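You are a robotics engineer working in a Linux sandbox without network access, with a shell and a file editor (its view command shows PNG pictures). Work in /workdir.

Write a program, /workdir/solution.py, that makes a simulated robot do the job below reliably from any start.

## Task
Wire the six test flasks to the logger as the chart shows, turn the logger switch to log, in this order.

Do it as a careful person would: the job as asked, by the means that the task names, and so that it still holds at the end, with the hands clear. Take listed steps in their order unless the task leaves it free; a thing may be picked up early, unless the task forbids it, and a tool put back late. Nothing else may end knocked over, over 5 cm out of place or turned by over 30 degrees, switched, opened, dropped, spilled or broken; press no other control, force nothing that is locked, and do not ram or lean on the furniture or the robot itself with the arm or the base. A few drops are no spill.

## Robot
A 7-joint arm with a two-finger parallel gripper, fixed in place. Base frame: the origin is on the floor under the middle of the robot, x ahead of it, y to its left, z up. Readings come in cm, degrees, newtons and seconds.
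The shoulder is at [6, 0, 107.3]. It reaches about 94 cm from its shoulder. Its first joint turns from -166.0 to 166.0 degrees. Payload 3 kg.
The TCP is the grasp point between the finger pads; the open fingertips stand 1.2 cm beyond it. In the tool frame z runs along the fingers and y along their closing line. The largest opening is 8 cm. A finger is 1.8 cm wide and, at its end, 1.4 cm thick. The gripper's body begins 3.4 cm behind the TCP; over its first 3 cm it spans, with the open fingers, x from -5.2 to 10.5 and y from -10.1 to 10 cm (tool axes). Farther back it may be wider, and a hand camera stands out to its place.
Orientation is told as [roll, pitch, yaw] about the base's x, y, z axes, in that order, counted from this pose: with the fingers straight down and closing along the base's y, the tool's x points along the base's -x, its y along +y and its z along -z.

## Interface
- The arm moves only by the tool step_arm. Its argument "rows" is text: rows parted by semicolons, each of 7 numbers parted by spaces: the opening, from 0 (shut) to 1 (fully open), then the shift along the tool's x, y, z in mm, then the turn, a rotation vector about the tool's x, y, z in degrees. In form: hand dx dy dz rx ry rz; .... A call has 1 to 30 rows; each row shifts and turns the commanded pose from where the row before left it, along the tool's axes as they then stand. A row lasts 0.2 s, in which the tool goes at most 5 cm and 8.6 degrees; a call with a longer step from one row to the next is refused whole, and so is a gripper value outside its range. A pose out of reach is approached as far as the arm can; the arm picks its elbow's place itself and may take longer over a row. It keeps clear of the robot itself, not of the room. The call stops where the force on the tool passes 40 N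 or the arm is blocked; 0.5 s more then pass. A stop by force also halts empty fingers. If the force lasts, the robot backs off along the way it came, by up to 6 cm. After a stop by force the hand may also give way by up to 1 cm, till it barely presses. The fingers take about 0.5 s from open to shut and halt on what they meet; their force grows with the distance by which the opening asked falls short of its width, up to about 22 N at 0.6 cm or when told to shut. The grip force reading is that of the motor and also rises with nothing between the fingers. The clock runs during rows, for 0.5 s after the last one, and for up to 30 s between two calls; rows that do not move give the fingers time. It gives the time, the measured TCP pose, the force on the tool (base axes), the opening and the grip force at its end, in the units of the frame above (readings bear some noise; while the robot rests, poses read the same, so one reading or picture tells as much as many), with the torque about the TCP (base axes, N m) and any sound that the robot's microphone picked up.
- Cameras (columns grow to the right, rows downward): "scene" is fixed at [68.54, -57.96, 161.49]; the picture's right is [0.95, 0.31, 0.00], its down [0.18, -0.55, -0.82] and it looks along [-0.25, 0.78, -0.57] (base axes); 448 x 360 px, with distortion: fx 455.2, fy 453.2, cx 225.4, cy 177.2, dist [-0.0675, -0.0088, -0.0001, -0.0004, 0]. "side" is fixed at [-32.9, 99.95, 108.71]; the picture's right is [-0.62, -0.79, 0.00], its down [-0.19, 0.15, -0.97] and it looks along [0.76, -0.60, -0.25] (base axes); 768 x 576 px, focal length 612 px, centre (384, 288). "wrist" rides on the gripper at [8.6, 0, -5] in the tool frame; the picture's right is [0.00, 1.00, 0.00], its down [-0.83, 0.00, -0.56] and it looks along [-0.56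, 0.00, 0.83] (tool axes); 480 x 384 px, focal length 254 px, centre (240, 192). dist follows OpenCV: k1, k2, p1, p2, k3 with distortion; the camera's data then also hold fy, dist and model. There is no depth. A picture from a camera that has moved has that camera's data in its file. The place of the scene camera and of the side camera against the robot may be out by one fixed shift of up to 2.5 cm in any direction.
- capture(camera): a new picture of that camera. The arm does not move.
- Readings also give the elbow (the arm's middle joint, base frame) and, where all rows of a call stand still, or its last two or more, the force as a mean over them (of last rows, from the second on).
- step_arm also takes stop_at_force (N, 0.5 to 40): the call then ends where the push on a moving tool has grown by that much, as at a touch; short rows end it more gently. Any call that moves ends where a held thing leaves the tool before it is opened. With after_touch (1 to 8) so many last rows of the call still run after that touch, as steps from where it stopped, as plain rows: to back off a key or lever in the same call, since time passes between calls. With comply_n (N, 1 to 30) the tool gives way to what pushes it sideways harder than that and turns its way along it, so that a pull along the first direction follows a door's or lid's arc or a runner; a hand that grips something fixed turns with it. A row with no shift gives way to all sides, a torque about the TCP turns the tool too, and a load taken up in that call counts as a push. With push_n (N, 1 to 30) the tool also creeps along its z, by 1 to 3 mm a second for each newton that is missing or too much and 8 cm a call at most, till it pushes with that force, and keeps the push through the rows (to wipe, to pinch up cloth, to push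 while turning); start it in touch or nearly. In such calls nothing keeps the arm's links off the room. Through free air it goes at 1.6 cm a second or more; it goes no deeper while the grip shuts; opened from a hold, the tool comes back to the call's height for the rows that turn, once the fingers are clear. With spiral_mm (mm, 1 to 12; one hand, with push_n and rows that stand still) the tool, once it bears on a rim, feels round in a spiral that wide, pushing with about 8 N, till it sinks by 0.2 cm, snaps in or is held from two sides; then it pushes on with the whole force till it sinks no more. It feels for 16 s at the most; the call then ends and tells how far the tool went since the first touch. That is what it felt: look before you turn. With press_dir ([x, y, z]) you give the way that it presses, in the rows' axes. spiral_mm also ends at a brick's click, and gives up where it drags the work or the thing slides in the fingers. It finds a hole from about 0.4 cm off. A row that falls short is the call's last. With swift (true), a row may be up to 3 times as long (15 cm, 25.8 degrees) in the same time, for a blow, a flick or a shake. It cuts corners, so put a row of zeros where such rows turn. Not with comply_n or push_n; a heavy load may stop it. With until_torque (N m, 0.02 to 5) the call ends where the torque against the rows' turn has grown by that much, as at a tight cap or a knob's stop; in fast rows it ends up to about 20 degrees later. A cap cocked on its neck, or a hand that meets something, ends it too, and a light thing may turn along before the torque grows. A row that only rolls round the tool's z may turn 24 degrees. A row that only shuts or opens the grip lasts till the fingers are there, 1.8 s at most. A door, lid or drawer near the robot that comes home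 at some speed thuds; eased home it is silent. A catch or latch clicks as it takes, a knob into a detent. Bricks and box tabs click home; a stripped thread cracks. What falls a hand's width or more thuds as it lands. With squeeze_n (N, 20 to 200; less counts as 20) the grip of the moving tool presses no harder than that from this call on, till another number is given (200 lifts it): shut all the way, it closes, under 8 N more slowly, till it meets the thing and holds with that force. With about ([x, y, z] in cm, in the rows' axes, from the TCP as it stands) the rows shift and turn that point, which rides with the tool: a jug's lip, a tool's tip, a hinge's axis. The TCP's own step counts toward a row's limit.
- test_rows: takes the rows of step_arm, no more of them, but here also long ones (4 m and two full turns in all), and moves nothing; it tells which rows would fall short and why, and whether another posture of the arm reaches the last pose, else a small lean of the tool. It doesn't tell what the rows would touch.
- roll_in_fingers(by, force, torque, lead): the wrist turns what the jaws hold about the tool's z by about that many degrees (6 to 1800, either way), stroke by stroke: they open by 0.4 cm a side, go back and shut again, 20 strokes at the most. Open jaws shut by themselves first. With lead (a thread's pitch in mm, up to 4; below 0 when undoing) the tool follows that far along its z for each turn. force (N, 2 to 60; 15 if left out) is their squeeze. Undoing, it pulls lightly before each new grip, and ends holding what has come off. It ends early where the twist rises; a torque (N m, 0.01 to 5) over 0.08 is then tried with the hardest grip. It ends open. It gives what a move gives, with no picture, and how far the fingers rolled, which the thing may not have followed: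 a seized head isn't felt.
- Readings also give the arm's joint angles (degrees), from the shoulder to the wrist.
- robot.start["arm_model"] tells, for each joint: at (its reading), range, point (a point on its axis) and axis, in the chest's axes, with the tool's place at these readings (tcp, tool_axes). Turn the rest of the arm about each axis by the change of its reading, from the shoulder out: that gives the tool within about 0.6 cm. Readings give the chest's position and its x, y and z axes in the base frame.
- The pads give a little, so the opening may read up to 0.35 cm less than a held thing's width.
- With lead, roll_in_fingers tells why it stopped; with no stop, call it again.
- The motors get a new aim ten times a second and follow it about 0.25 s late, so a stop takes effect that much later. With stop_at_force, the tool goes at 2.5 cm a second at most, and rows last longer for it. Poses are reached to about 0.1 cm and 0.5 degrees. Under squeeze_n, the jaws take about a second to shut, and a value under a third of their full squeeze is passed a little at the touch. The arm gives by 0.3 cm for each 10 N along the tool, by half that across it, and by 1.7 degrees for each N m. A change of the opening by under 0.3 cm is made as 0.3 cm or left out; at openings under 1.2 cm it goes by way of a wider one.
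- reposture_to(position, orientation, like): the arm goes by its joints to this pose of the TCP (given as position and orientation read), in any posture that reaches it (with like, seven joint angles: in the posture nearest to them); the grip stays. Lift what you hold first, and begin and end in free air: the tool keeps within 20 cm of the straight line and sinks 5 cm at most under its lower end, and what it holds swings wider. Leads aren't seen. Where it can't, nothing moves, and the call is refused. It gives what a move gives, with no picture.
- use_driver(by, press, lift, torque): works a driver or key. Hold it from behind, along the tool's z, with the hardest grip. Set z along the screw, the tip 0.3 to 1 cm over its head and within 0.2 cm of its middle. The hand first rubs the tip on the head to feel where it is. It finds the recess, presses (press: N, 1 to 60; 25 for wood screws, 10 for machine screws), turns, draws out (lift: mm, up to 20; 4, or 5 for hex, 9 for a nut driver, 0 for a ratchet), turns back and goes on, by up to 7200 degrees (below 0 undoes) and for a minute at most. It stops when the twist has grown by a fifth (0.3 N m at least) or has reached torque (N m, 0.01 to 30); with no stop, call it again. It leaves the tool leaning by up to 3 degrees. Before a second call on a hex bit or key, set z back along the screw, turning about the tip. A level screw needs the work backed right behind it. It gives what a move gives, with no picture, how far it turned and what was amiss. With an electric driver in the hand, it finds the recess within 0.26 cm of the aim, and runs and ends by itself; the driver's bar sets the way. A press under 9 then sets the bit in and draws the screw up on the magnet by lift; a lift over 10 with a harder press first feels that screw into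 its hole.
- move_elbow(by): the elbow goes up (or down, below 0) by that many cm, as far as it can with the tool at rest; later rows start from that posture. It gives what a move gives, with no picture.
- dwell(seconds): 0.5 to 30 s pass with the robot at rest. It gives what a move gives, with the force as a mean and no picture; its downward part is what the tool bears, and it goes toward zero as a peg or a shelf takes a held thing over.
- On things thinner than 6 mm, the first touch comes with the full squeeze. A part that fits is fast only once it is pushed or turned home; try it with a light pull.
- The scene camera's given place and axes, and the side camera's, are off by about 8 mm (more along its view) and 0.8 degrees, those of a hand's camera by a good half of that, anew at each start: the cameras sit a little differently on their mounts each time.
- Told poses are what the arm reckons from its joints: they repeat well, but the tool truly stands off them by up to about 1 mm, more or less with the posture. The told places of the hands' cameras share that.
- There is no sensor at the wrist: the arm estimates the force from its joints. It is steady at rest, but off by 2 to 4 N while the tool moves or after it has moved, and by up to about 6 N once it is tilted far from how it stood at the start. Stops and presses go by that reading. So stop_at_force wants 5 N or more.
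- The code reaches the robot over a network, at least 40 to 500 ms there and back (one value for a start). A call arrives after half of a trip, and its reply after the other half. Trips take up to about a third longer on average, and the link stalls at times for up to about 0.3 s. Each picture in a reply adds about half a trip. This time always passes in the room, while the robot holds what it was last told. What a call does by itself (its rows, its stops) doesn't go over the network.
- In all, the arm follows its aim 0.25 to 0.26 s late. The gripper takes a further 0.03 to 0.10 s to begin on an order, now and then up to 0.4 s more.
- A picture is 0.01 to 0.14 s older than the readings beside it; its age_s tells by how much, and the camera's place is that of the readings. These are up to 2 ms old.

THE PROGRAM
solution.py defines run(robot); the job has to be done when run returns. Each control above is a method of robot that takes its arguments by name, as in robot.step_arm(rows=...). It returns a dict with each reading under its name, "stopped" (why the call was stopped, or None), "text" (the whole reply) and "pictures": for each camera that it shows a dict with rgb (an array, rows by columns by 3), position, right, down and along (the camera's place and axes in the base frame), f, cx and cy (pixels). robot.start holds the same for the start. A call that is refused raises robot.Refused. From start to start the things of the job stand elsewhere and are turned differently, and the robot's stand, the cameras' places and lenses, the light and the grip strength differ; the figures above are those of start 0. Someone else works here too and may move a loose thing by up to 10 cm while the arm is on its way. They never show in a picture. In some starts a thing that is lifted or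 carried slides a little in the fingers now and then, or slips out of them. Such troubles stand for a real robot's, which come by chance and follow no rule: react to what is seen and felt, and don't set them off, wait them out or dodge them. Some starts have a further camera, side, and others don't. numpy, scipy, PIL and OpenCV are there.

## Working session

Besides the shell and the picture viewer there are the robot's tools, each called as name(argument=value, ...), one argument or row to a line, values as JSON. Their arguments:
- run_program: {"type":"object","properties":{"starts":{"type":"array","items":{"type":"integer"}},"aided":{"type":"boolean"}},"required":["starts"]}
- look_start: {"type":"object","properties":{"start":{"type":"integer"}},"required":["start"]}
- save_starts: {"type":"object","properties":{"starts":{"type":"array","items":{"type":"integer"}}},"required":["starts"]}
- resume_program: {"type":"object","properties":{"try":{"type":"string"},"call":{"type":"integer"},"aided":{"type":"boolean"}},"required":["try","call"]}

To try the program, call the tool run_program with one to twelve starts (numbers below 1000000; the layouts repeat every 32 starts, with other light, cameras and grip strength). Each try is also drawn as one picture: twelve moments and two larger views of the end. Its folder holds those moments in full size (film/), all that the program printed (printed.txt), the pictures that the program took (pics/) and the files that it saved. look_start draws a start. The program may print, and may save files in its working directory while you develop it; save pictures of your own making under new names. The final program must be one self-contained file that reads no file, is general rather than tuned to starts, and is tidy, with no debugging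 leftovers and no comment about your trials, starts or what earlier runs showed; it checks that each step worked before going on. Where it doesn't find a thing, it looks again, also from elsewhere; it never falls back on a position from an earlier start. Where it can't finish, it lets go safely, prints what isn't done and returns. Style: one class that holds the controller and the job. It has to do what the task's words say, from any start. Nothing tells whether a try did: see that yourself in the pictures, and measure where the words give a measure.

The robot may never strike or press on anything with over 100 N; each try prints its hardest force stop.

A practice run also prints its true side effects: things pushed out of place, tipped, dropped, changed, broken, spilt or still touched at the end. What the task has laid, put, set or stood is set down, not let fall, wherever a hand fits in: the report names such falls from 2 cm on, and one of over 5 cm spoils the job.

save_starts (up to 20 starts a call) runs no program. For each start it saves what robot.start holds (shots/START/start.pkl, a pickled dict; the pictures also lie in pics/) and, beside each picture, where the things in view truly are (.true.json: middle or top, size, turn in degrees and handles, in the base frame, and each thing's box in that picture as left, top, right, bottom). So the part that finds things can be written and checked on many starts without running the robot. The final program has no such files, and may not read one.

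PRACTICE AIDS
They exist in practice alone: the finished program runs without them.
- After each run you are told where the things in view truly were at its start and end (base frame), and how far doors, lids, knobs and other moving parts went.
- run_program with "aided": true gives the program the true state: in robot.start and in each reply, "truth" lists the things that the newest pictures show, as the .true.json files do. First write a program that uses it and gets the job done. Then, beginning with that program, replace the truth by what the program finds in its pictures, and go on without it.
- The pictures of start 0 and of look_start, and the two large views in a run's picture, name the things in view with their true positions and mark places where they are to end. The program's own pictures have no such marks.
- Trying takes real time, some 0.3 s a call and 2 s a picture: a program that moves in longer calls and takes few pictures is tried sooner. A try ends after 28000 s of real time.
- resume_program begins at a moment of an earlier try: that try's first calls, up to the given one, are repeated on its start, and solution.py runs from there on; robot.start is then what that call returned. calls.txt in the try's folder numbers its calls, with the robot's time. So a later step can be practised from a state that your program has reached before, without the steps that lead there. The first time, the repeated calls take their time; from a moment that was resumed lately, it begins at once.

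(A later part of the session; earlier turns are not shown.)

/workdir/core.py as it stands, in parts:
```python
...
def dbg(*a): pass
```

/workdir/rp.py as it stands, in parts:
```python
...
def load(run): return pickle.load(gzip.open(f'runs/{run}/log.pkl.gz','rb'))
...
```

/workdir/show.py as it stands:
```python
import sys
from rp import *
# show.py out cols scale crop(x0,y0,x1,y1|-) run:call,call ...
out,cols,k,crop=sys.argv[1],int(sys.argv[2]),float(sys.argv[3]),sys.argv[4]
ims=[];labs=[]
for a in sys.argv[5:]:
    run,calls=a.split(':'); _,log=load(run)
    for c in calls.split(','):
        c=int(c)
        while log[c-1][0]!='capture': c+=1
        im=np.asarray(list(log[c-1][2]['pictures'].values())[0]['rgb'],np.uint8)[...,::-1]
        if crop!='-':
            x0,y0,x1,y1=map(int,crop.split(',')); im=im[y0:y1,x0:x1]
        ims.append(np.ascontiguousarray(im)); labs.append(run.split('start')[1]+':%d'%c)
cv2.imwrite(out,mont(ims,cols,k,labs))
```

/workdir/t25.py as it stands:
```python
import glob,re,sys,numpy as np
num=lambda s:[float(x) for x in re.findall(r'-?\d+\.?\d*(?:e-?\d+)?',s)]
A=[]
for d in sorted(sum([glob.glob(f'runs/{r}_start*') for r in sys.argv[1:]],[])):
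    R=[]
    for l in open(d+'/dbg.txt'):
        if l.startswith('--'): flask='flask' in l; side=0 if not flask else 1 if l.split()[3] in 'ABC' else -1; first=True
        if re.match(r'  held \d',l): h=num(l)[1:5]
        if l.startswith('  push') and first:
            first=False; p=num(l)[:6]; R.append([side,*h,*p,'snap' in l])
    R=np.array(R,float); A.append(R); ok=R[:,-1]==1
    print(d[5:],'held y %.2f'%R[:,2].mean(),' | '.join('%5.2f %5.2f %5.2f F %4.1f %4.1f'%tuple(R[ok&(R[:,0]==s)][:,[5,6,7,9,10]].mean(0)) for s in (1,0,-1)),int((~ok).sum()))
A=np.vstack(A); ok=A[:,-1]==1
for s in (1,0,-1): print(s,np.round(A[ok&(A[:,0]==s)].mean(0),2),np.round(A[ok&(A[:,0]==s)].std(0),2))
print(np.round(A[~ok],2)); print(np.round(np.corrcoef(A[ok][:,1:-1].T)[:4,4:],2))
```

```bash
cd /workdir; python3 - <<'E'
import gzip,pickle
s,L=pickle.load(gzip.open('runs/016_start44/log.pkl.gz'))
for i in range(186,196):
    n,k,r=L[i]
    print(i+1,n,{a:(b if a!='rows' else b[:100]) for a,b in k.items()}); print('   ',r['text'][:700].replace('\n',' | '))
E
python3 show.py v/a.png 2 2 - 016_start44:187,245
```

```text
187 capture {'camera': 'wrist'}
    taken
188 step_arm {'rows': '0.0000 -9.3025 -0.2260 2.4555 0.0273 0.5714 0.1305; 0.0000 0.0000 0.0000 0.0000 0.0000 0.0000 0.0000'}
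    time: 373.3 | position: [55.69, 24.93, 89.01] | orientation: [0.2, -11.4, 0.1] | force: [-0.3, 1.3, -0.7] | mean force: [-0.12, 1.1, -0.98] | moment: [-0.2, -0.01, 0.06] | grip_width: 1.2 | grip_force: 36.2 | joint angles: [36.7, 14.5, -9.6, 133.4, -7.1, 22.3, 33.9] | elbow: [19.51, 8.28, 135.79] | joints allow a turn about the tool's z of: [130.0, -280.0] | chest position: [-0.0, 0.0, 107.3] | chest axes: [[1.0, 0.0, 0.0], [0.0, 1.0, 0.0], [0.0, 0.0, 1.0]]
189 step_arm {'rows': '0.0000 -1.9175 0.0402 0.3767 0.0151 -0.0086 0.0087; 0.0000 -1.9175 0.0406 0.3769 0.0151 -0.0086 0.00', 'stop_at_force': 20}
    time: 376.9 | position: [57.56, 24.97, 89.04] | orientation: [0.0, -11.2, -0.4] | force: [-2.6, 1.4, -0.6] | moment: [-0.29, -0.15, 0.06] | grip_width: 1.2 | grip_force: 36.6 | joint angles: [35.7, 16.7, -9.3, 129.8, -6.1, 23.8, 32.7] | elbow: [20.51, 8.79, 135.19] | joints allow a turn about the tool's z of: [130.0, -280.0] | chest position: [-0.0, 0.0, 107.3] | chest axes: [[1.0, 0.0, 0.0], [0.0, 1.0, 0.0], [0.0, 0.0, 1.0]] | stopped in row 13: the force on the tool changed by as much as was asked; the commanded pose now lies on the row's line, as far along as the tool got
190 step_arm {'rows': '0.0000 2.9428 -0.0192 -0.5827 -0.0000 0.0000 -0.0000; 0.0000 0.0000 0.0000 0.0000 0.0000 0.0000 0.00'}
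    time: 378.3 | position: [57.27, 24.98, 89.04] | orientation: [0.1, -11.4, -0.3] | force: [1.8, 3.1, 1.4] | mean force: [1.92, 3.19, 1.11] | moment: [-0.08, -0.2, 0.12] | grip_width: 1.2 | grip_force: 36.9 | joint angles: [35.8, 16.4, -9.4, 130.5, -6.3, 23.3, 32.9] | elbow: [20.29, 8.71, 135.3] | joints allow a turn about the tool's z of: [130.0, -280.0] | chest position: [-0.0, 0.0, 107.3] | chest axes: [[1.0, 0.0, 0.0], [0.0, 1.0, 0.0], [0.0, 0.0, 1.0]]
191 step_arm {'rows': '0.0000 -1.9605 0.0086 0.3953 -0.0000 -0.0000 -0.0000; 0.0000 -1.9605 0.0086 0.3953 -0.0000 -0.0000 -', 'stop_at_force': 30}
    time: 380.9 | position: [57.53, 25.0, 89.02] | orientation: [-0.1, -11.1, -0.2] | force: [-6.5, 0.2, 3.8] | moment: [-0.04, -0.09, 0.16] | grip_width: 1.2 | grip_force: 37.1 | joint angles: [35.5, 16.8, -9.2, 129.7, -6.1, 24.1, 32.6] | elbow: [20.51, 8.81, 135.2] | joints allow a turn about the tool's z of: [130.0, -280.0] | chest position: [-0.02, 0.0, 107.3] | chest axes: [[1.0, 0.0, 0.0002], [0.0, 1.0, 0.0], [-0.0002, 0.0, 1.0]] | heard: snap | stopped in row 8: the force on the tool changed by as much as was asked; the commanded pose now lies on the row's line, as far along as the tool got
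192 step_arm {'rows': '0.2750 0.0000 0.0000 0.0000 0.0000 0.0000 0.0000'}
    time: 382.6 | position: [57.53, 24.97, 89.01] | orientation: [0.0, -11.1, -0.3] | force: [0.1, 0.1, -0.5] | mean force: [-0.05, 0.43, -0.2] | moment: [-0.1, -0.1, 0.02] | grip_width: 2.2 | grip_force: 0.0 | joint angles: [35.5, 16.7, -9.2, 129.8, -6.1, 23.9, 32.6] | elbow: [20.49, 8.69, 135.21] | joints allow a turn about the tool's z of: [130.0, -280.0] | chest position: [-0.0, 0.0, 107.3] | chest axes: [[1.0, 0.0, 0.0], [0.0, 1.0, 0.0], [0.0, 0.0, 1.0]]
193 step_arm {'rows': '0.2750 0.0091 -0.1711 -14.9506 -0.0404 0.0000 0.0491; 0.2750 0.0090 -0.1605 -14.9507 -0.0404 0.0000 '}
    time: 383.8 | position: [57.17, 24.91, 91.92] | orientation: [-0.1, -11.1, -0.2] | force: [0.7, 1.0, -2.3] | moment: [-0.12, -0.11, 0.11] | grip_width: 2.21 | grip_force: 0.0 | joint angles: [35.8, 12.7, -9.3, 130.2, -6.6, 27.5, 32.7] | elbow: [18.91, 7.6, 136.31] | joints allow a turn about the tool's z of: [90.0, -280.0] | chest position: [-0.0, 0.0, 107.3] | chest axes: [[1.0, 0.0, 0.0], [0.0, 1.0, 0.0], [0.0, 0.0, 1.0]]
194 step_arm {'rows': '1.0000 7.5662 -36.4557 -5.0546 0.0005 1.7929 -0.0192; 1.0000 7.7328 -36.4532 -4.8150 0.0005 1.7929 -'}
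    time: 387.9 | position: [45.1, -26.04, 96.77] | orientation: [-0.1, 13.5, -0.1] | force: [1.7, 1.9, 0.1] | mean force: [1.4, 1.18, -0.13] | moment: [-0.24, 0.03, 0.0] | grip_width: 7.98 | grip_force: 0.1 | joint angles: [2.7, 1.0, -34.1, 132.0, -7.7, 58.9, -26.7] | elbow: [13.59, -4.3, 138.79] | joints allow a turn about the tool's z of: [140.0, -180.0] | chest position: [-0.0, 0.0, 107.3] | chest axes: [[1.0, 0.0, 0.0], [0.0, 1.0, 0.0], [0.0, 0.0, 1.0]]
195 reposture_to {'position': [44.92853039948527, -26.002746974732524, 96.85868036804457], 'orientation': [-3.1060104311167156e-18, 14.000000000000007, -0.03333676125322459], 'like': [np.float64(-33.74138528839552), 10, 0, 130, 0, 50, np.float64(-33.708048527142296)]}
    time: 390.0 | position: [44.9, -25.98, 96.89] | orientation: [0.0, 14.2, -0.2] | force: [1.1, 1.5, -0.8] | moment: [-0.19, -0.1, -0.02] | grip_width: 7.98 | grip_force: 0.0 | joint angles: [2.7, 0.9, -34.0, 131.8, -7.8, 59.9, -26.6] | elbow: [13.5, -4.31, 138.8] | chest position: [-0.0, 0.0, 107.3] | chest axes: [[1.0, 0.0, 0.0], [0.0, 1.0, 0.0], [0.0, 0.0, 1.0]]
196 capture {'camera': 'wrist'}
    taken
```

View /workdir/v/a.png

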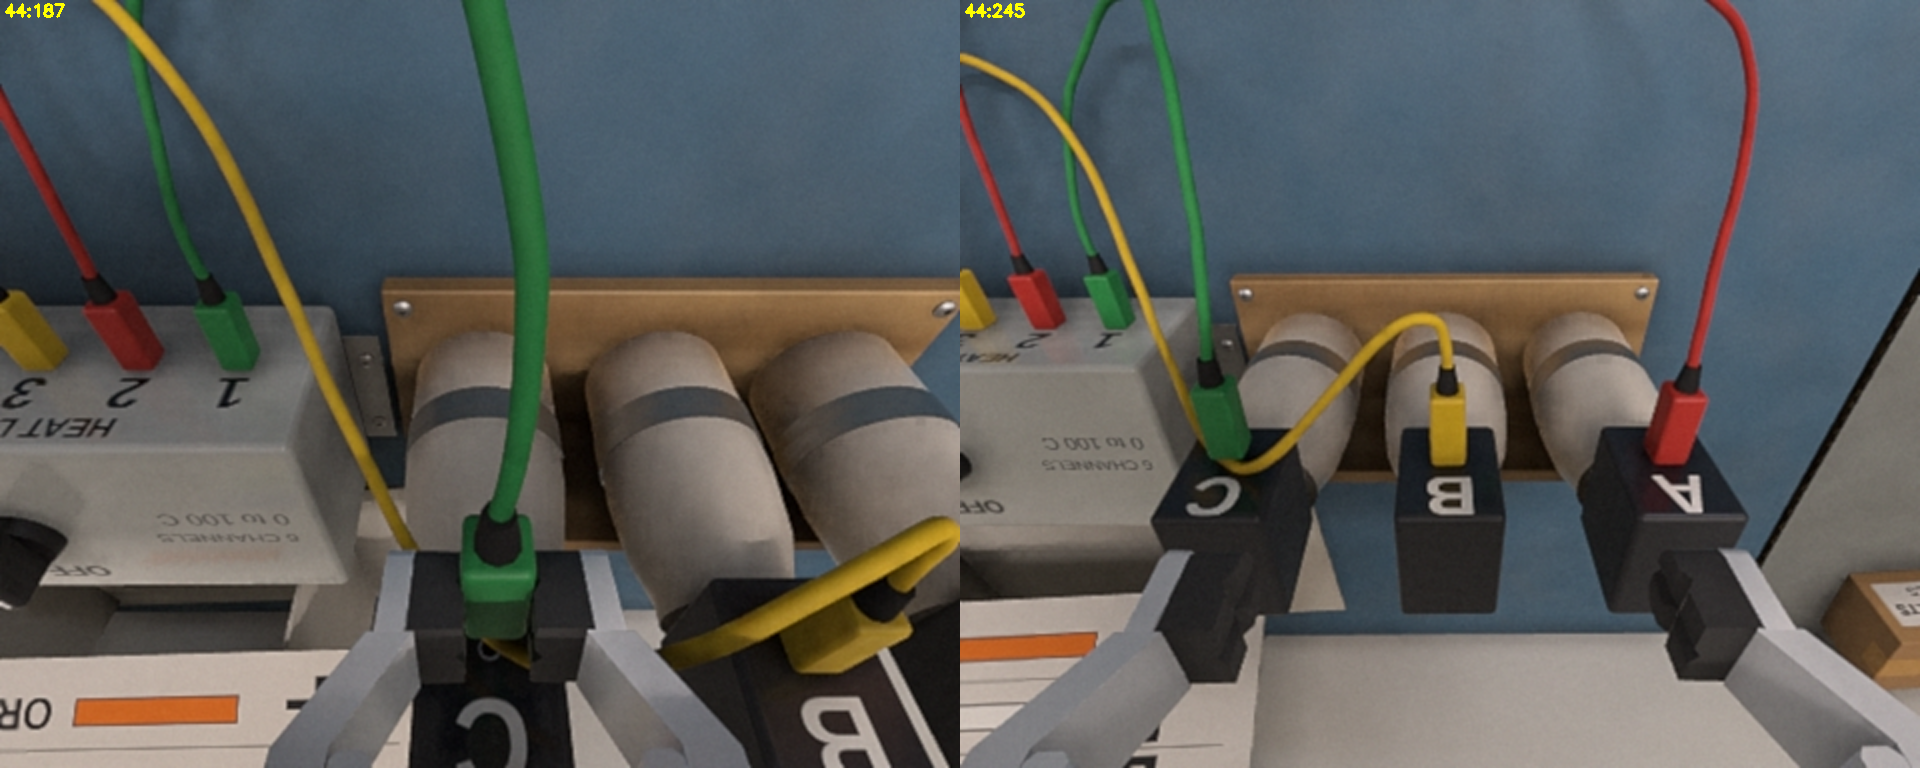

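```bash
cd /workdir; cat src/50_plan.py; cat mkresume.py; cat src/main_resume.py; cat build.sh
```

```text
    # ---------------------------------------------------------------- planning

    def survey(self, place, tilt):
        """Looks down on the bench from a place. Gives the picture, with the loose plugs and their cables."""
        self.opening = 8
        self.travel(place, self.hand(0, tilt))
        view = self.look()
        if self.bench is None:
            self.learn_bench(view)
        wanted = [colour for colour in self.COLOURS if any(s.colour == colour and not s.filled for s in self.sockets)]
        view.plugs = self.loose_plugs(self.paint(view), wanted)
        for plug in view.plugs:
            plug.cable = self.trace(view, plug.colour, self.along(plug.pose, -2.6), [plug.pose[3] + 180])
        dbg('survey', len(self.robot.log), ' '.join('%s(%.1f,%.1f,%.0f)%.2f' % (p.colour[:2], *p.pose[[0, 1, 3]], p.score) for p in view.plugs))
        return view

    @staticmethod
    def along(pose, ahead, aside=0):
        """A point ahead of a lying plug's middle, or of a point of a cable."""
        return pose[:3] + turn('z', pose[3]) @ [ahead, aside, 0]

    def foreign(self, view, colour, points):
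        """How much of other leads than one a picture shows at some points."""
        return sample(view.leads - view.colour[colour], self.project(view, points))

    def grip_pose(self, pose, grip):
        """The tool pose that takes a plug in a given way."""
        place = pose[:3] + self.plug_axes(pose) @ [grip.ahead, grip.aside, 0.8]
        return np.maximum(place, [-np.inf, -np.inf, self.GRIP_Z]), self.hand(pose[3], grip.tilt + pose[4])

    def awkwardness(self, place, axes):
        """A cost for a tool pose that is close to the rig, far from the shoulder or turned too far round."""
        yaw = np.degrees(np.arctan2(-axes[0, 1], axes[1, 1]))
        return self.UNSAFE * max(ramp(self.headroom(place, axes, 16), 0.8, 0.15) ** 2,
                                 ramp(self.stretch(place, axes), self.REACH, self.REACH + 2.5) ** 2,
                                 not self.least_yaw(place) <= yaw < self.MOST_YAW + 1)

    def roll_for(self, socket, tilt):
        """The least roll of the hand that brings a socket well within reach, and the stretch left."""
        for roll in np.array([0, 8, 15]) * np.sign(socket.place[1]):
            stretch = self.stretch(socket.place + [-1.2, 0, 1.2], self.hand(0, tilt, roll))
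            if stretch < self.REACH - 1:
                break
        return roll, stretch

    def crowding(self, view, plug, centre, axes, opening):
        """A cost for other plugs that lie where the open fingers are to come down."""
        cost = 0
        for other in view.plugs:
            if other is not plug:
                body = other.pose[:3] + grid(np.linspace(-2.2, 1.5, 10), [-0.65, 0, 0.65], [0]) @ turn('z', other.pose[3]).T
                x, y, _ = np.abs((body - centre) @ axes).T
                cost += 1.5 * ramp(np.maximum(x - 0.9, y - opening / 2 - 1.4).min(), 0.3, -0.4)
        return cost

    def clutter(self, view, plug, grip):
        """How much of other leads lies over a plug, between it and the fingers, or under the fingers."""
        axes, inner = turn('z', plug.pose[3]), grip.opening / 2
        centre = self.along(plug.pose, grip.ahead + 0.25, grip.aside) * [1, 1, 0]
        zones = ((2, np.linspace(0.75, inner + 0.2, 4), [0.6, 1.6, 3]), (1, np.linspace(inner, inner + 1.4, 7), [0.6, 1.6]))
        cost = sum(weight * self.foreign(view, plug.colour, centre + grid(
            np.linspace(-1.1, 1.1, 9), np.r_[asides, -asides], heights) @ axes.T).mean() for weight, asides, heights in zones)
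        top = plug.pose[:3] + grid(np.linspace(-2.5, 2.5, 21), [-0.4, 0, 0.4], [0.7]) @ axes.T
        return cost + 6 * self.foreign(view, plug.colour, top).mean() + self.crowding(view, plug, centre, axes, grip.opening)

    def misses(self, colour, place, within):
        """How often the fingers have failed to get a lead near a place."""
        return sum(colour == missed and np.linalg.norm(where - place[:3]) < within for missed, where in self.missed)

    def best_grip(self, view, plug, socket=None):
        """The way to take a plug that best keeps clear of everything else and reaches its socket."""
        grips = []
        for tilt, ahead in product((12, 20, 24), (-0.5, -0.1, -0.9, -1.2)):
            cost = self.awkwardness(*self.grip_pose(plug.pose, SimpleNamespace(tilt=tilt, ahead=ahead, aside=0)))
            cost += 0.008 * (tilt - 12) + 0.15 * abs(ahead + 0.5) + 0.4 * ramp(abs(plug.pose[3]), 60, 160)
            if socket:
                cost += 0.3 * ramp(self.roll_for(socket, tilt)[1], self.REACH - 2, self.REACH + 1)
            for opening, aside in ((2.4, 0), (2.0, 0), (2.2, -0.2), (2.2, 0.2)):
                grip = SimpleNamespace(tilt=tilt, ahead=ahead, aside=aside, opening=opening)
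                grip.cost = cost + 0.2 * (2.4 - opening + abs(aside)) + self.clutter(view, plug, grip)
                grips.append(grip)
        grip = min(grips, key=lambda grip: grip.cost)
        grip.cost += 1.2 * self.misses(plug.colour, plug.pose, 1)
        return grip

    def pinned(self, view, plug):
        """A cost for other leads that cross over a plug's cable and would be lifted with it."""
        behind = 0.5 * np.arange(len(plug.cable))
        over = ramp(self.foreign(view, plug.colour, plug.cable), 0.3, 0.6)
        return (over * np.interp(behind, [3, 7, 20, 30], [0.8, 0.35, 0.15, 0])).max()

    @staticmethod
    def hoisting(cable, socket, upper, covered=1):
        """How surely a plug is left hanging because its cable, the upper one, covers a cable that is lifted
        to a socket."""
        gaps, nearest = cKDTree(upper[:, :2]).query(cable[:, :2])
        behind = np.r_[0, np.linalg.norm(np.diff(upper, axis=0), axis=1).cumsum()][nearest]
        lifted = ramp(0.5 * np.arange(len(cable)) / socket.place[2], 3, 1.5)
        return (covered * ramp(gaps, 0.8, 0.5) * lifted * ramp(behind, 22, 12)).max()

    @staticmethod
    def trail(plug, tail, drop):
        """Where a plug's cable is likely to lie once its tail is at some place, so high above the bench:
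        straight back at first, then straight to the first point of it that is not pulled along."""
        back = 2 + min(drop, 4)
        bend = tail[:2] - [back, 0]
        needed = back + 0.5 * drop + np.linalg.norm(plug.cable[:, :2] - bend, axis=1)
        enough = np.r_[0.5 * np.arange(len(needed) - 1) >= needed[:-1], True]
        return np.r_[np.linspace(tail[:2] + [3, 0], bend, 16), np.linspace(bend, plug.cable[enough.argmax(), :2], 60)]

    @staticmethod
    def burial(trail, places):
        """How surely a cable on some trail comes to lie on plugs at some places."""
        return ramp(cKDTree(trail).query(places[..., :2])[0], 3.2, 1.4)

    def walled_in(self, plug, socket):
        """Whether a plug in a socket would keep the hand from a loose plug."""
        def room():
            return max(self.headroom(*self.grip_pose(plug.pose, SimpleNamespace(tilt=tilt, ahead=-1.0, aside=0)), 16)
                       for tilt in (12, 24))

        before, socket.filled = room(), True
        after, socket.filled = room(), False
        return after < min(0.6, before - 0.1)

    def assess(self, view, socket):
        """What it would take to fill a socket now, and which other plug would suffer most. None if no
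        plug of its colour is in the picture."""
        own = [plug for plug in view.plugs if plug.colour == socket.colour]
        if not own:
            return None
        plug = min(own, key=lambda plug: np.linalg.norm(plug.pose[:2] - socket.place[:2]))
        option = SimpleNamespace(socket=socket, plug=plug, grip=self.best_grip(view, plug, socket), harm=0, victim=None,
                                 trail=self.trail(plug, socket.place - [4.1, 0, 0], socket.place[2]))
        option.trouble = option.grip.cost + self.pinned(view, plug)
        others = [other for other in view.plugs if other.colour != plug.colour]
        harms = []
        for other in others:
            covered = ramp(sample(view.colour[other.colour], self.project(view, plug.cable)), 0.3, 0.6)
            harms.append(self.burial(option.trail, other.pose) + self.walled_in(other, socket)
                         + 1.5 * self.hoisting(plug.cable, socket, other.cable, covered))
        if others:
            option.harm, option.victim = sum(harms), others[np.argmax(harms)]
        option.delay = (0.1 * socket.tries - 0.01 * plug.pose[0] + 0.005 * abs(socket.place[1])
                        + 0.1 * max(abs(plug.pose[1] - socket.place[1]) - 24, 0))
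        dbg('    %s grip %.2f pinned %.2f harm %.2f %s delay %.2f' % (plug.colour, option.grip.cost, option.trouble - option.grip.cost, option.harm, option.victim and option.victim.colour, option.delay), '#v')
        return option

    def best_pinch(self, view, plug):
        """Where best to take a plug's cable: near the plug, clear of other leads and beyond those
        that cross it. None if there is no such place."""
        cable, pinches = plug.cable, []
        crossed = ramp(self.foreign(view, plug.colour, cable), 0.3, 0.6)
        for k in np.flatnonzero(self.open_bench(view, cable - [1.5, 0, 0]) & self.open_bench(view, cable)):
            if not 3 <= k < min(len(cable) - 2, 32):
                continue
            ahead = cable[k - 2] - cable[k + 2]
            heading = np.degrees(np.arctan2(ahead[1], ahead[0]))
            flipped = heading < self.least_yaw(cable[k])
            yaw = min(heading + 180 * flipped, self.MOST_YAW)
            axes = turn('z', yaw)
            fingers = cable[k] + grid(np.linspace(-1.2, 1.2, 9), np.linspace(-2.2, 2.2, 15), [0]) @ axes.T
            own = sample(view.colour[plug.colour], self.project(view, cable[k - 2:k + 3])).mean()
            cost = (0.02 * k + 8 * self.foreign(view, plug.colour, fingers).mean() + 2 * (1 - own)
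                    + 0.5 * crossed[k:k + 12].max() + self.crowding(view, plug, cable[k], axes, self.PINCH_OPENING)
                    + self.misses(plug.colour, cable[k], 2))
            for tilt in (0, 15):
                place = np.r_[cable[k, :2], self.PINCH_Z]
                pinches.append(SimpleNamespace(
                    pose=np.r_[cable[k], yaw], tilt=tilt, behind=2.6 + 0.5 * k, flipped=flipped,
                    cost=cost + 0.005 * tilt + self.awkwardness(place, self.hand(yaw, tilt))))
        return min((pinch for pinch in pinches if pinch.cost < self.UNSAFE), key=lambda pinch: pinch.cost, default=None)

    def anchors(self, colour):
        """Where a lead is plugged in."""
        return [socket.place for socket in self.sockets if socket.filled and socket.colour == colour]

    def parking_place(self, view, plug, rivals, behind):
        """A free place for a plug that is held so far behind its middle, clear of the other leads and
        of the trails that its rivals are going to take."""
        xs, ys = np.arange(self.EDGE, 0, 0.25), np.arange(-50, 50, 0.25)
        cells = grid(xs, ys, [self.CABLE]).reshape(len(xs), len(ys), 3)
        taken = (self.foreign(view, plug.colour, cells) > 0.4) | ~self.inside(view, self.project(view, cells))
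        obstacles = cKDTree(np.r_[cells[taken][:, :2], plug.cable[30:, :2]])
        places = grid(np.arange(-21, -9.5), np.round(plug.pose[1]) + np.arange(-14, 15), [self.PLUG[2]])
        room = obstacles.query(places[:, None, :2] + [[-2.5, 0], [-1, 0], [0.5, 0], [2.5, 0]])[0].min(1)
        shifts = np.linalg.norm(places - plug.pose[:3], axis=1)
        costs = (2 * ramp(room, 3.2, 0.5) + 0.03 * shifts + ramp(shifts, 5, 2) + ramp(np.abs(places[:, 1]), 40, 43)
                 + 0.3 * np.maximum(self.EDGE + 2 + behind - places[:, 0], 0))
        for rival in rivals:
            costs += 1.5 * ramp(cKDTree(rival.trail).query(places[:, :2])[0], 5, 1.5)
        for anchor in self.anchors(plug.colour):
            spans = np.linalg.norm(np.r_[plug.pose[None, :3], places] - anchor, axis=1)
            costs += 0.3 * np.maximum(spans[1:] - max(spans[0] + 2, 24), 0)
        others = np.array([other.pose for other in view.plugs if other is not plug]).reshape(-1, 6)
        best = np.argsort(costs)[:120]
        for k in best:
            trail = self.trail(plug, places[k] - [2.6, 0, 0], 0)
            costs[k] += (self.burial(trail, others).sum() + self.awkwardness(places[k] + [0, 0, 1.2], self.hand(0, 20))
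                         + 0.6 * sum(self.hoisting(rival.plug.cable, rival.socket, trail) for rival in rivals))
        return places[best[costs[best].argmin()]]

    def loose_end(self, view, socket):
        """A stand-in for a plug that does not show: the end of its cable as far as that can be followed."""
        cells = grid(np.arange(self.EDGE, 0, 0.3), np.arange(-54, 54, 0.3), [self.CABLE])
        own = cv2.GaussianBlur(view.colour[socket.colour], (0, 0), 2)
        found = sample(own, self.project(view, cells)) * self.open_bench(view, cells)
        cable = cells[[found.argmax()]]
        for _ in range(2):
            cable = self.trace(view, socket.colour, cable[-1], np.arange(0, 360, 15), 70)
        fixed = self.anchors(socket.colour)
        gaps = np.linalg.norm(cable[[0, -1]] - (fixed[0] if fixed else socket.place), axis=1)
        if (gaps[0] < gaps[1]) == bool(fixed):
            cable = cable[::-1]
        return SimpleNamespace(colour=socket.colour, pose=np.r_[cable[0], 0, 0, 0], cable=cable)
# mkresume.py run call [empty socket names...] : builds a solution.py that resumes at a survey's capture call
from t17 import *
import os
run,call=sys.argv[1],int(sys.argv[2])
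w,out=state(run); at(w,out,call)
for s in w.sockets:
    if s.name in sys.argv[3:]: s.filled=False
open('src/main_resume.py','w').write(f'''
def run(robot):
    rec = Recorder(robot)
    try:
        w = Wirer(rec)
        w.origin, w.axes, w.mount, w.bench = (np.array(v) for v in {[x.tolist() for x in (w.origin,w.axes,w.mount,w.bench)]})
        w.find_rig = lambda: [0, [0]]
        w.read_chart = lambda v: [SimpleNamespace(colour=c, name=n, place=np.array(p), filled=f, tries=0) for c, n, p, f in {[(s.colour,s.name,s.place.tolist(),s.filled) for s in w.sockets]}]
        w.work()
    finally:
        rec.save()
''')
os.system('./build.sh resume'); print([s.name for s in w.sockets if not s.filled])

def run(robot):
    rec = Recorder(robot)
    try:
        w = Wirer(rec)
        w.origin, w.axes, w.mount, w.bench = (np.array(v) for v in [[49.53086407998556, 56.52783851323521, 72.88425789390388], [[0.7059987313790179, -0.7082130973733944, 0.0], [0.7082130973733944, 0.7059987313790179, 0.0], [0.0, 0.0, 1.0]], [0.06195332562822537, 0.19498635051617796, -0.3522226228367592, 0.3945533698982164, -0.004997703880834092, 0.12297576517564464], [79.06318664550781, 106.38909149169922, 124.0999755859375]])
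        w.find_rig = lambda: [0, [0]]
        w.read_chart = lambda v: [SimpleNamespace(colour=c, name=n, place=np.array(p), filled=f, tries=0) for c, n, p, f in [('red', 'channel 2', [0.0, 6.0, 4.0], True), ('red', 'flask A', [-0.05, 37.0, 15.0], True), ('yellow', 'channel 3', [0.0, 2.0, 4.0], True), ('yellow', 'flask B', [-0.05, 28.5, 15.0], True), ('green', 'channel 1', [0.0, 10.0, 4.0], True), ('green', 'flask C', [-0.05, 20.0, 15.0], True), ('blue', 'channel 6', [0.0, -10.0, 4.0], True), ('blue', 'flask D', [-0.05, -20.0, 15.0], False), ('white', 'channel 4', [0.0, -2.0, 4.0], True), ('white', 'flask E', [-0.05, -28.5, 15.0], True), ('orange', 'channel 5', [0.0, -6.0, 4.0], True), ('orange', 'flask F', [-0.05, -37.0, 15.0], True)]]
        w.work()
    finally:
        rec.save()
#!/bin/bash
# build.sh main  -> solution.py
cd /workdir
if [ "$1" = final ]; then cat src/[0-9]*.py src/main_final.py | grep -v -E '^\s*dbg\(|# dev$' > solution.py
else cat src/[0-9]*.py src/dev.py src/main_$1.py > solution.py; fi
(cat src/[0-9]*.py; echo; echo 'def dbg(*a): pass') > core.py
python3 -m py_compile solution.py
```

```bash
cd /workdir; python3 t25.py 015 016 | tail -30; grep -h " out " runs/01[3-6]*/dbg.txt | awk '{print $1, $4}' | sort | uniq -c | sort -k2,2 -k3,3n
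```

```text
016_start39 held y -0.02  0.17  0.00  0.03 F -1.0  2.0 |  0.03  0.01 -0.01 F -0.0  0.4 |  0.21 -0.01  0.00 F -0.2  2.0 0
016_start41 held y 0.01  0.10  0.04  0.01 F  1.1 -0.3 | -0.03 -0.01 -0.01 F  1.2 -0.1 | -0.01 -0.02 -0.01 F  1.0 -1.1 1
016_start44 held y 0.03  0.11  0.01  0.01 F  0.4  0.3 |  0.02  0.02 -0.02 F  1.3 -0.4 |  0.13 -0.01 -0.01 F  1.1 -0.1 2
016_start50 held y 0.05  0.10  0.02  0.04 F -1.8 -0.4 | -0.03  0.01 -0.01 F -1.4 -1.4 |  0.18 -0.03 -0.04 F -0.8 -0.9 0
016_start57 held y -0.11  0.31  0.03 -0.01 F -4.9  0.4 | -0.02  0.02 -0.00 F -3.1 -0.2 |  0.08 -0.01 -0.03 F -4.0 -0.5 1
016_start58 held y 0.03  0.30 -0.03 -0.04 F -2.0 -0.2 |  0.05 -0.01 -0.01 F  0.5 -0.9 |  0.10  0.01  0.01 F  1.3  0.1 1
016_start59 held y -0.04  0.31  0.01 -0.01 F -10.3  1.6 |  0.02 -0.01 -0.01 F -1.8 -0.8 | -0.02 -0.01  0.03 F -1.9  0.1 0
016_start60 held y 0.09  0.00  0.02  0.01 F -1.3  1.8 |  0.07 -0.00 -0.02 F -1.8  0.9 |  0.31 -0.02 -0.01 F -2.3  0.1 0
016_start63 held y 0.09  0.33  0.01 -0.02 F -6.1  1.0 |  0.07 -0.02 -0.00 F -1.2  0.3 |  0.14 -0.01  0.00 F -2.6  1.8 0
1 [ 1.    0.09 -0.01 -0.    1.17  0.17  0.03  0.   -3.07 -2.97  0.82  1.  ] [0.   0.1  0.06 0.05 1.39 0.13 0.04 0.04 3.5  4.15 1.27 0.  ]
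0 [ 0.   -0.04 -0.02  0.02  0.21  0.01  0.02 -0.01 -1.77 -0.91  0.09  1.  ] [0.   0.12 0.06 0.04 1.26 0.08 0.04 0.04 2.24 1.63 1.32 0.  ]
-1 [-1.    0.02 -0.02  0.    0.8   0.14  0.01 -0.01 -3.15 -1.32  0.51  1.  ] [0.   0.13 0.07 0.04 1.   0.13 0.04 0.03 3.3  2.15 1.42 0.  ]
[[ 1.00e+00  2.00e-02 -8.00e-02  2.00e-02  1.73e+00 -2.80e-01  1.00e-01
   9.00e-02 -2.30e+00 -5.30e+00  1.20e+00  0.00e+00]
 [-1.00e+00  2.00e-01 -8.00e-02  6.00e-02 -1.55e+00 -2.00e-01  1.00e-02
  -0.00e+00 -4.50e+00 -3.20e+00 -3.00e-01  0.00e+00]
 [ 1.00e+00 -3.00e-02  1.00e-02  3.00e-02  1.73e+00 -8.00e-02 -2.00e-02
   7.00e-02  7.80e+00  3.30e+00 -1.60e+00  0.00e+00]
 [ 0.00e+00  1.00e-02 -2.00e-02  9.00e-02  1.48e+00 -1.41e+00  4.00e-02
   3.00e-02  9.00e-01  2.10e+00  1.00e-01  0.00e+00]
 [ 1.00e+00  2.10e-01  3.00e-02  1.00e-02  4.70e-01 -1.60e-01 -3.00e-02
   2.00e-02 -2.60e+00  1.40e+00 -6.00e-01  0.00e+00]
 [ 1.00e+00  6.00e-02 -1.20e-01  5.00e-02  2.65e+00  1.40e-01 -1.00e-02
   7.00e-02 -4.00e-01  2.80e+00  9.00e-01  0.00e+00]
 [ 0.00e+00  2.10e-01  4.00e-02 -9.00e-02  8.57e+00 -2.20e-01  8.00e-02
  -7.00e-02 -3.20e+00  1.43e+01 -5.30e+00  0.00e+00]]
[[ 0.59 -0.12 -0.19 -0.17 -0.27  0.13]
 [ 0.16 -0.27 -0.11  0.12  0.22  0.08]
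 [-0.31  0.26  0.54  0.03  0.03 -0.01]
 [ 0.26  0.04 -0.04 -0.09 -0.12  0.01]]
      4 channel -0.20
      5 channel -0.15
      1 channel 0.05
     94 channel 0.10
     77 channel 0.15
      5 channel 0.20
      1 channel 0.25
      4 channel 0.30
      1 channel 0.35
      1 flask -0.20
      4 flask -0.15
      8 flask -0.10
     28 flask -0.05
     33 flask -0.00
     29 flask 0.05
     29 flask 0.10
     20 flask 0.15
     15 flask 0.20
     10 flask 0.25
      7 flask 0.30
      1 flask 0.35
      1 flask 0.45
```

```bash
cd /workdir; python3 - <<'E'
import glob,re,numpy as np
rows=[]
for f in sorted(glob.glob('runs/01[3-6]*/dbg.txt')):
    g=[]
    for l in open(f):
        m=re.match(r'\s+(\w+ \w) out (\S+) sleeve (\S+) cover (\S+)',l)
        if m: g.append((m[1],float(m[2]),float(m[3]),float(m[4])))
        elif l.startswith('inspect'):
            o=np.array([x[1] for x in g]); 
            print(f[5:16],l.strip(),' '.join('%s %.2f(%.2f)'%(x[0][-1],x[1],x[2]) for x in g),'  <<<' if np.ptp(o)>0.16 else '') if np.ptp(o)>0.11 or o.max()>0.27 else None
            g=[]
E
```

```text
013_start35 inspect 219 F 0.25(0.41) D 0.25(0.26) E 0.30(0.40) 
013_start37 inspect 289 EMPTY channel 6 2 0.10(0.41) 5 0.10(0.45) 3 0.10(0.50) 1 0.10(0.32) 6 -0.20(0.12) 4 0.15(0.51)   <<<
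013_start37 inspect 406 EMPTY channel 6 2 0.15(0.39) 5 0.15(0.44) 3 0.15(0.48) 1 0.15(0.29) 6 -0.20(0.11) 4 0.15(0.51)   <<<
013_start37 inspect 472 EMPTY channel 6 2 0.10(0.41) 5 0.15(0.40) 3 0.15(0.49) 1 0.15(0.30) 6 -0.20(0.12) 4 0.15(0.52)   <<<
013_start38 inspect 258 2 0.30(0.42) 5 0.15(0.42) 3 0.15(0.49) 1 0.10(0.28) 6 0.20(0.26) 4 0.15(0.52)   <<<
013_start45 inspect 238 2 0.10(0.37) 5 0.15(0.41) 3 0.15(0.42) 1 0.10(0.30) 6 0.35(0.31) 4 0.15(0.45)   <<<
013_start45 inspect 241 A -0.05(0.29) B 0.10(0.34) C -0.05(0.28) 
013_start45 inspect 244 F 0.30(0.41) D 0.25(0.28) E 0.30(0.38) 
014_start37 inspect 71 2 0.15(0.40) 3 0.15(0.49) 1 0.15(0.30) 6 0.30(0.31) 4 0.25(0.50) 5 0.15(0.44) 
014_start37 inspect 77 D 0.05(0.38) E 0.35(0.49) F 0.30(0.34)   <<<
015_start53 inspect 225 2 0.10(0.41) 5 0.10(0.39) 3 0.10(0.49) 1 0.10(0.30) 6 0.30(0.25) 4 0.10(0.51)   <<<
015_start54 inspect 218 F 0.30(0.45) D 0.25(0.32) E 0.25(0.43) 
015_start69 inspect 252 A -0.15(0.37) B 0.05(0.39) C -0.10(0.30)   <<<
016_start34 inspect 226 A 0.30(0.36) B 0.25(0.43) C 0.20(0.27) 
016_start44 inspect 245 A 0.10(0.39) B 0.05(0.40) C 0.45(0.23)   <<<
016_start60 inspect 349 2 0.15(0.41) 5 0.10(0.36) 3 0.15(0.49) 1 0.30(0.28) 6 0.10(0.27) 4 0.15(0.49)   <<<
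016_start60 inspect 352 A 0.30(0.35) B 0.25(0.44) C 0.25(0.25) 
```

```bash
cd /workdir; cat show.py; cat t21.py; cat t17.py | head -40; python3 show.py v/a.png 2 2 - 013_start45:238,244 015_start53:225 016_start60:349
```

```text
import sys
from rp import *
# show.py out cols scale crop(x0,y0,x1,y1|-) run:call,call ...
out,cols,k,crop=sys.argv[1],int(sys.argv[2]),float(sys.argv[3]),sys.argv[4]
ims=[];labs=[]
for a in sys.argv[5:]:
    run,calls=a.split(':'); _,log=load(run)
    for c in calls.split(','):
        c=int(c)
        while log[c-1][0]!='capture': c+=1
        im=np.asarray(list(log[c-1][2]['pictures'].values())[0]['rgb'],np.uint8)[...,::-1]
        if crop!='-':
            x0,y0,x1,y1=map(int,crop.split(',')); im=im[y0:y1,x0:x1]
        ims.append(np.ascontiguousarray(im)); labs.append(run.split('start')[1]+':%d'%c)
cv2.imwrite(out,mont(ims,cols,k,labs))
from rp import *
I=pickle.load(open('I.pkl','rb'))
start,_=load('012_start0'); w=Wirer(SimpleNamespace(start=start))
G=[(w.CHANNELS,['green','red','yellow','white','orange','blue']),(w.FLASKS[:3],['red','yellow','green']),(w.FLASKS[3:],['blue','white','orange'])]
ims=[];labs=[]
for run,g,st,v in I:
    vars(w).update(st); w.paint(v); out=[]
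    for pl,c in zip(*G[g]):
        outs=np.arange(-0.3,2.0,0.05)
        poses=np.c_[pl-grid(1.5+outs,[0],[0]),np.zeros((len(outs),3))]
        S=w.edge_strengths(v,poses,1.5)[:,:12].mean(1)
        k=S.argmax()
        out.append('%s%.2f/%.2f/%.1f'%(c[0],outs[k],S[k],w.coverage(v,c,poses[k])))
    print(run[2:].replace('start',''),g,' '.join(out))
    if run in('011_start0','012_start13','011_start29'): ims.append(bgr(v)); labs.append(run+str(g))
cv2.imwrite('v/a.png',mont(ims,3,1,labs))
from rp import *
import sys,time
def state(run):
    """survey views with the sockets' state"""
    w,vs=calibrated(run); V={v.call:v for v in vs}; out={}
    CH={'red':(0,1),'yellow':(1,2),'green':(2,0),'blue':(3,5),'white':(4,3),'orange':(5,4)}
    w.sockets=[SimpleNamespace(colour=c,name=n,place=p,filled=False,tries=0) for c,(f,k) in CH.items() for n,p in ((f'channel {k+1}',w.CHANNELS[k]),(f'flask {"ABCDEF"[f]}',w.FLASKS[f]))]
    done=set()
    for l in open(f'runs/{run}/dbg.txt'):
        if l.startswith('--'): cur=' '.join(l.split()[2:4])
        if l.rstrip().endswith('snap'): done.add(cur)
        if l.startswith('survey'):
            c=int(l.split()[1]); out[c]=(V[c],set(done))
            if w.bench is None: w.learn_bench(V[c])
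    return w,out
def at(w,out,c):
    c=min(k for k in out if k>=c); v,done=out[c]
    for s in w.sockets: s.filled=s.name in done
    return w.paint(v)
if __name__=='__main__':
    ims=[];labs=[]
    for a in sys.argv[1:]:
        run,calls=a.split(':'); w,out=state(run)
        for c in calls.split(','):
            v=at(w,out,int(c)); im=bgr(v)
            wanted={s.colour for s in w.sockets if not s.filled}
            for p in w.loose_plugs(v,[k for k in w.COLOURS if k in wanted]):
                draw_plug(im,w,v,p.pose); t=time.time()
                path=w.trace(v,p.colour,p.pose[:3]-2.6*w.plug_axes(p.pose)[:,0],[p.pose[3]+180]); t=time.time()-t
                for u in w.project(v,path)[::2]: cv2.circle(im,tuple(np.rint(u).astype(int)),1,(255,0,255),-1)
            ims.append(im[:300]); labs.append(run.split('start')[1]+':%d'%v.call)
    print(t); cv2.imwrite('v/a.png',mont(ims,3,1,labs))
```

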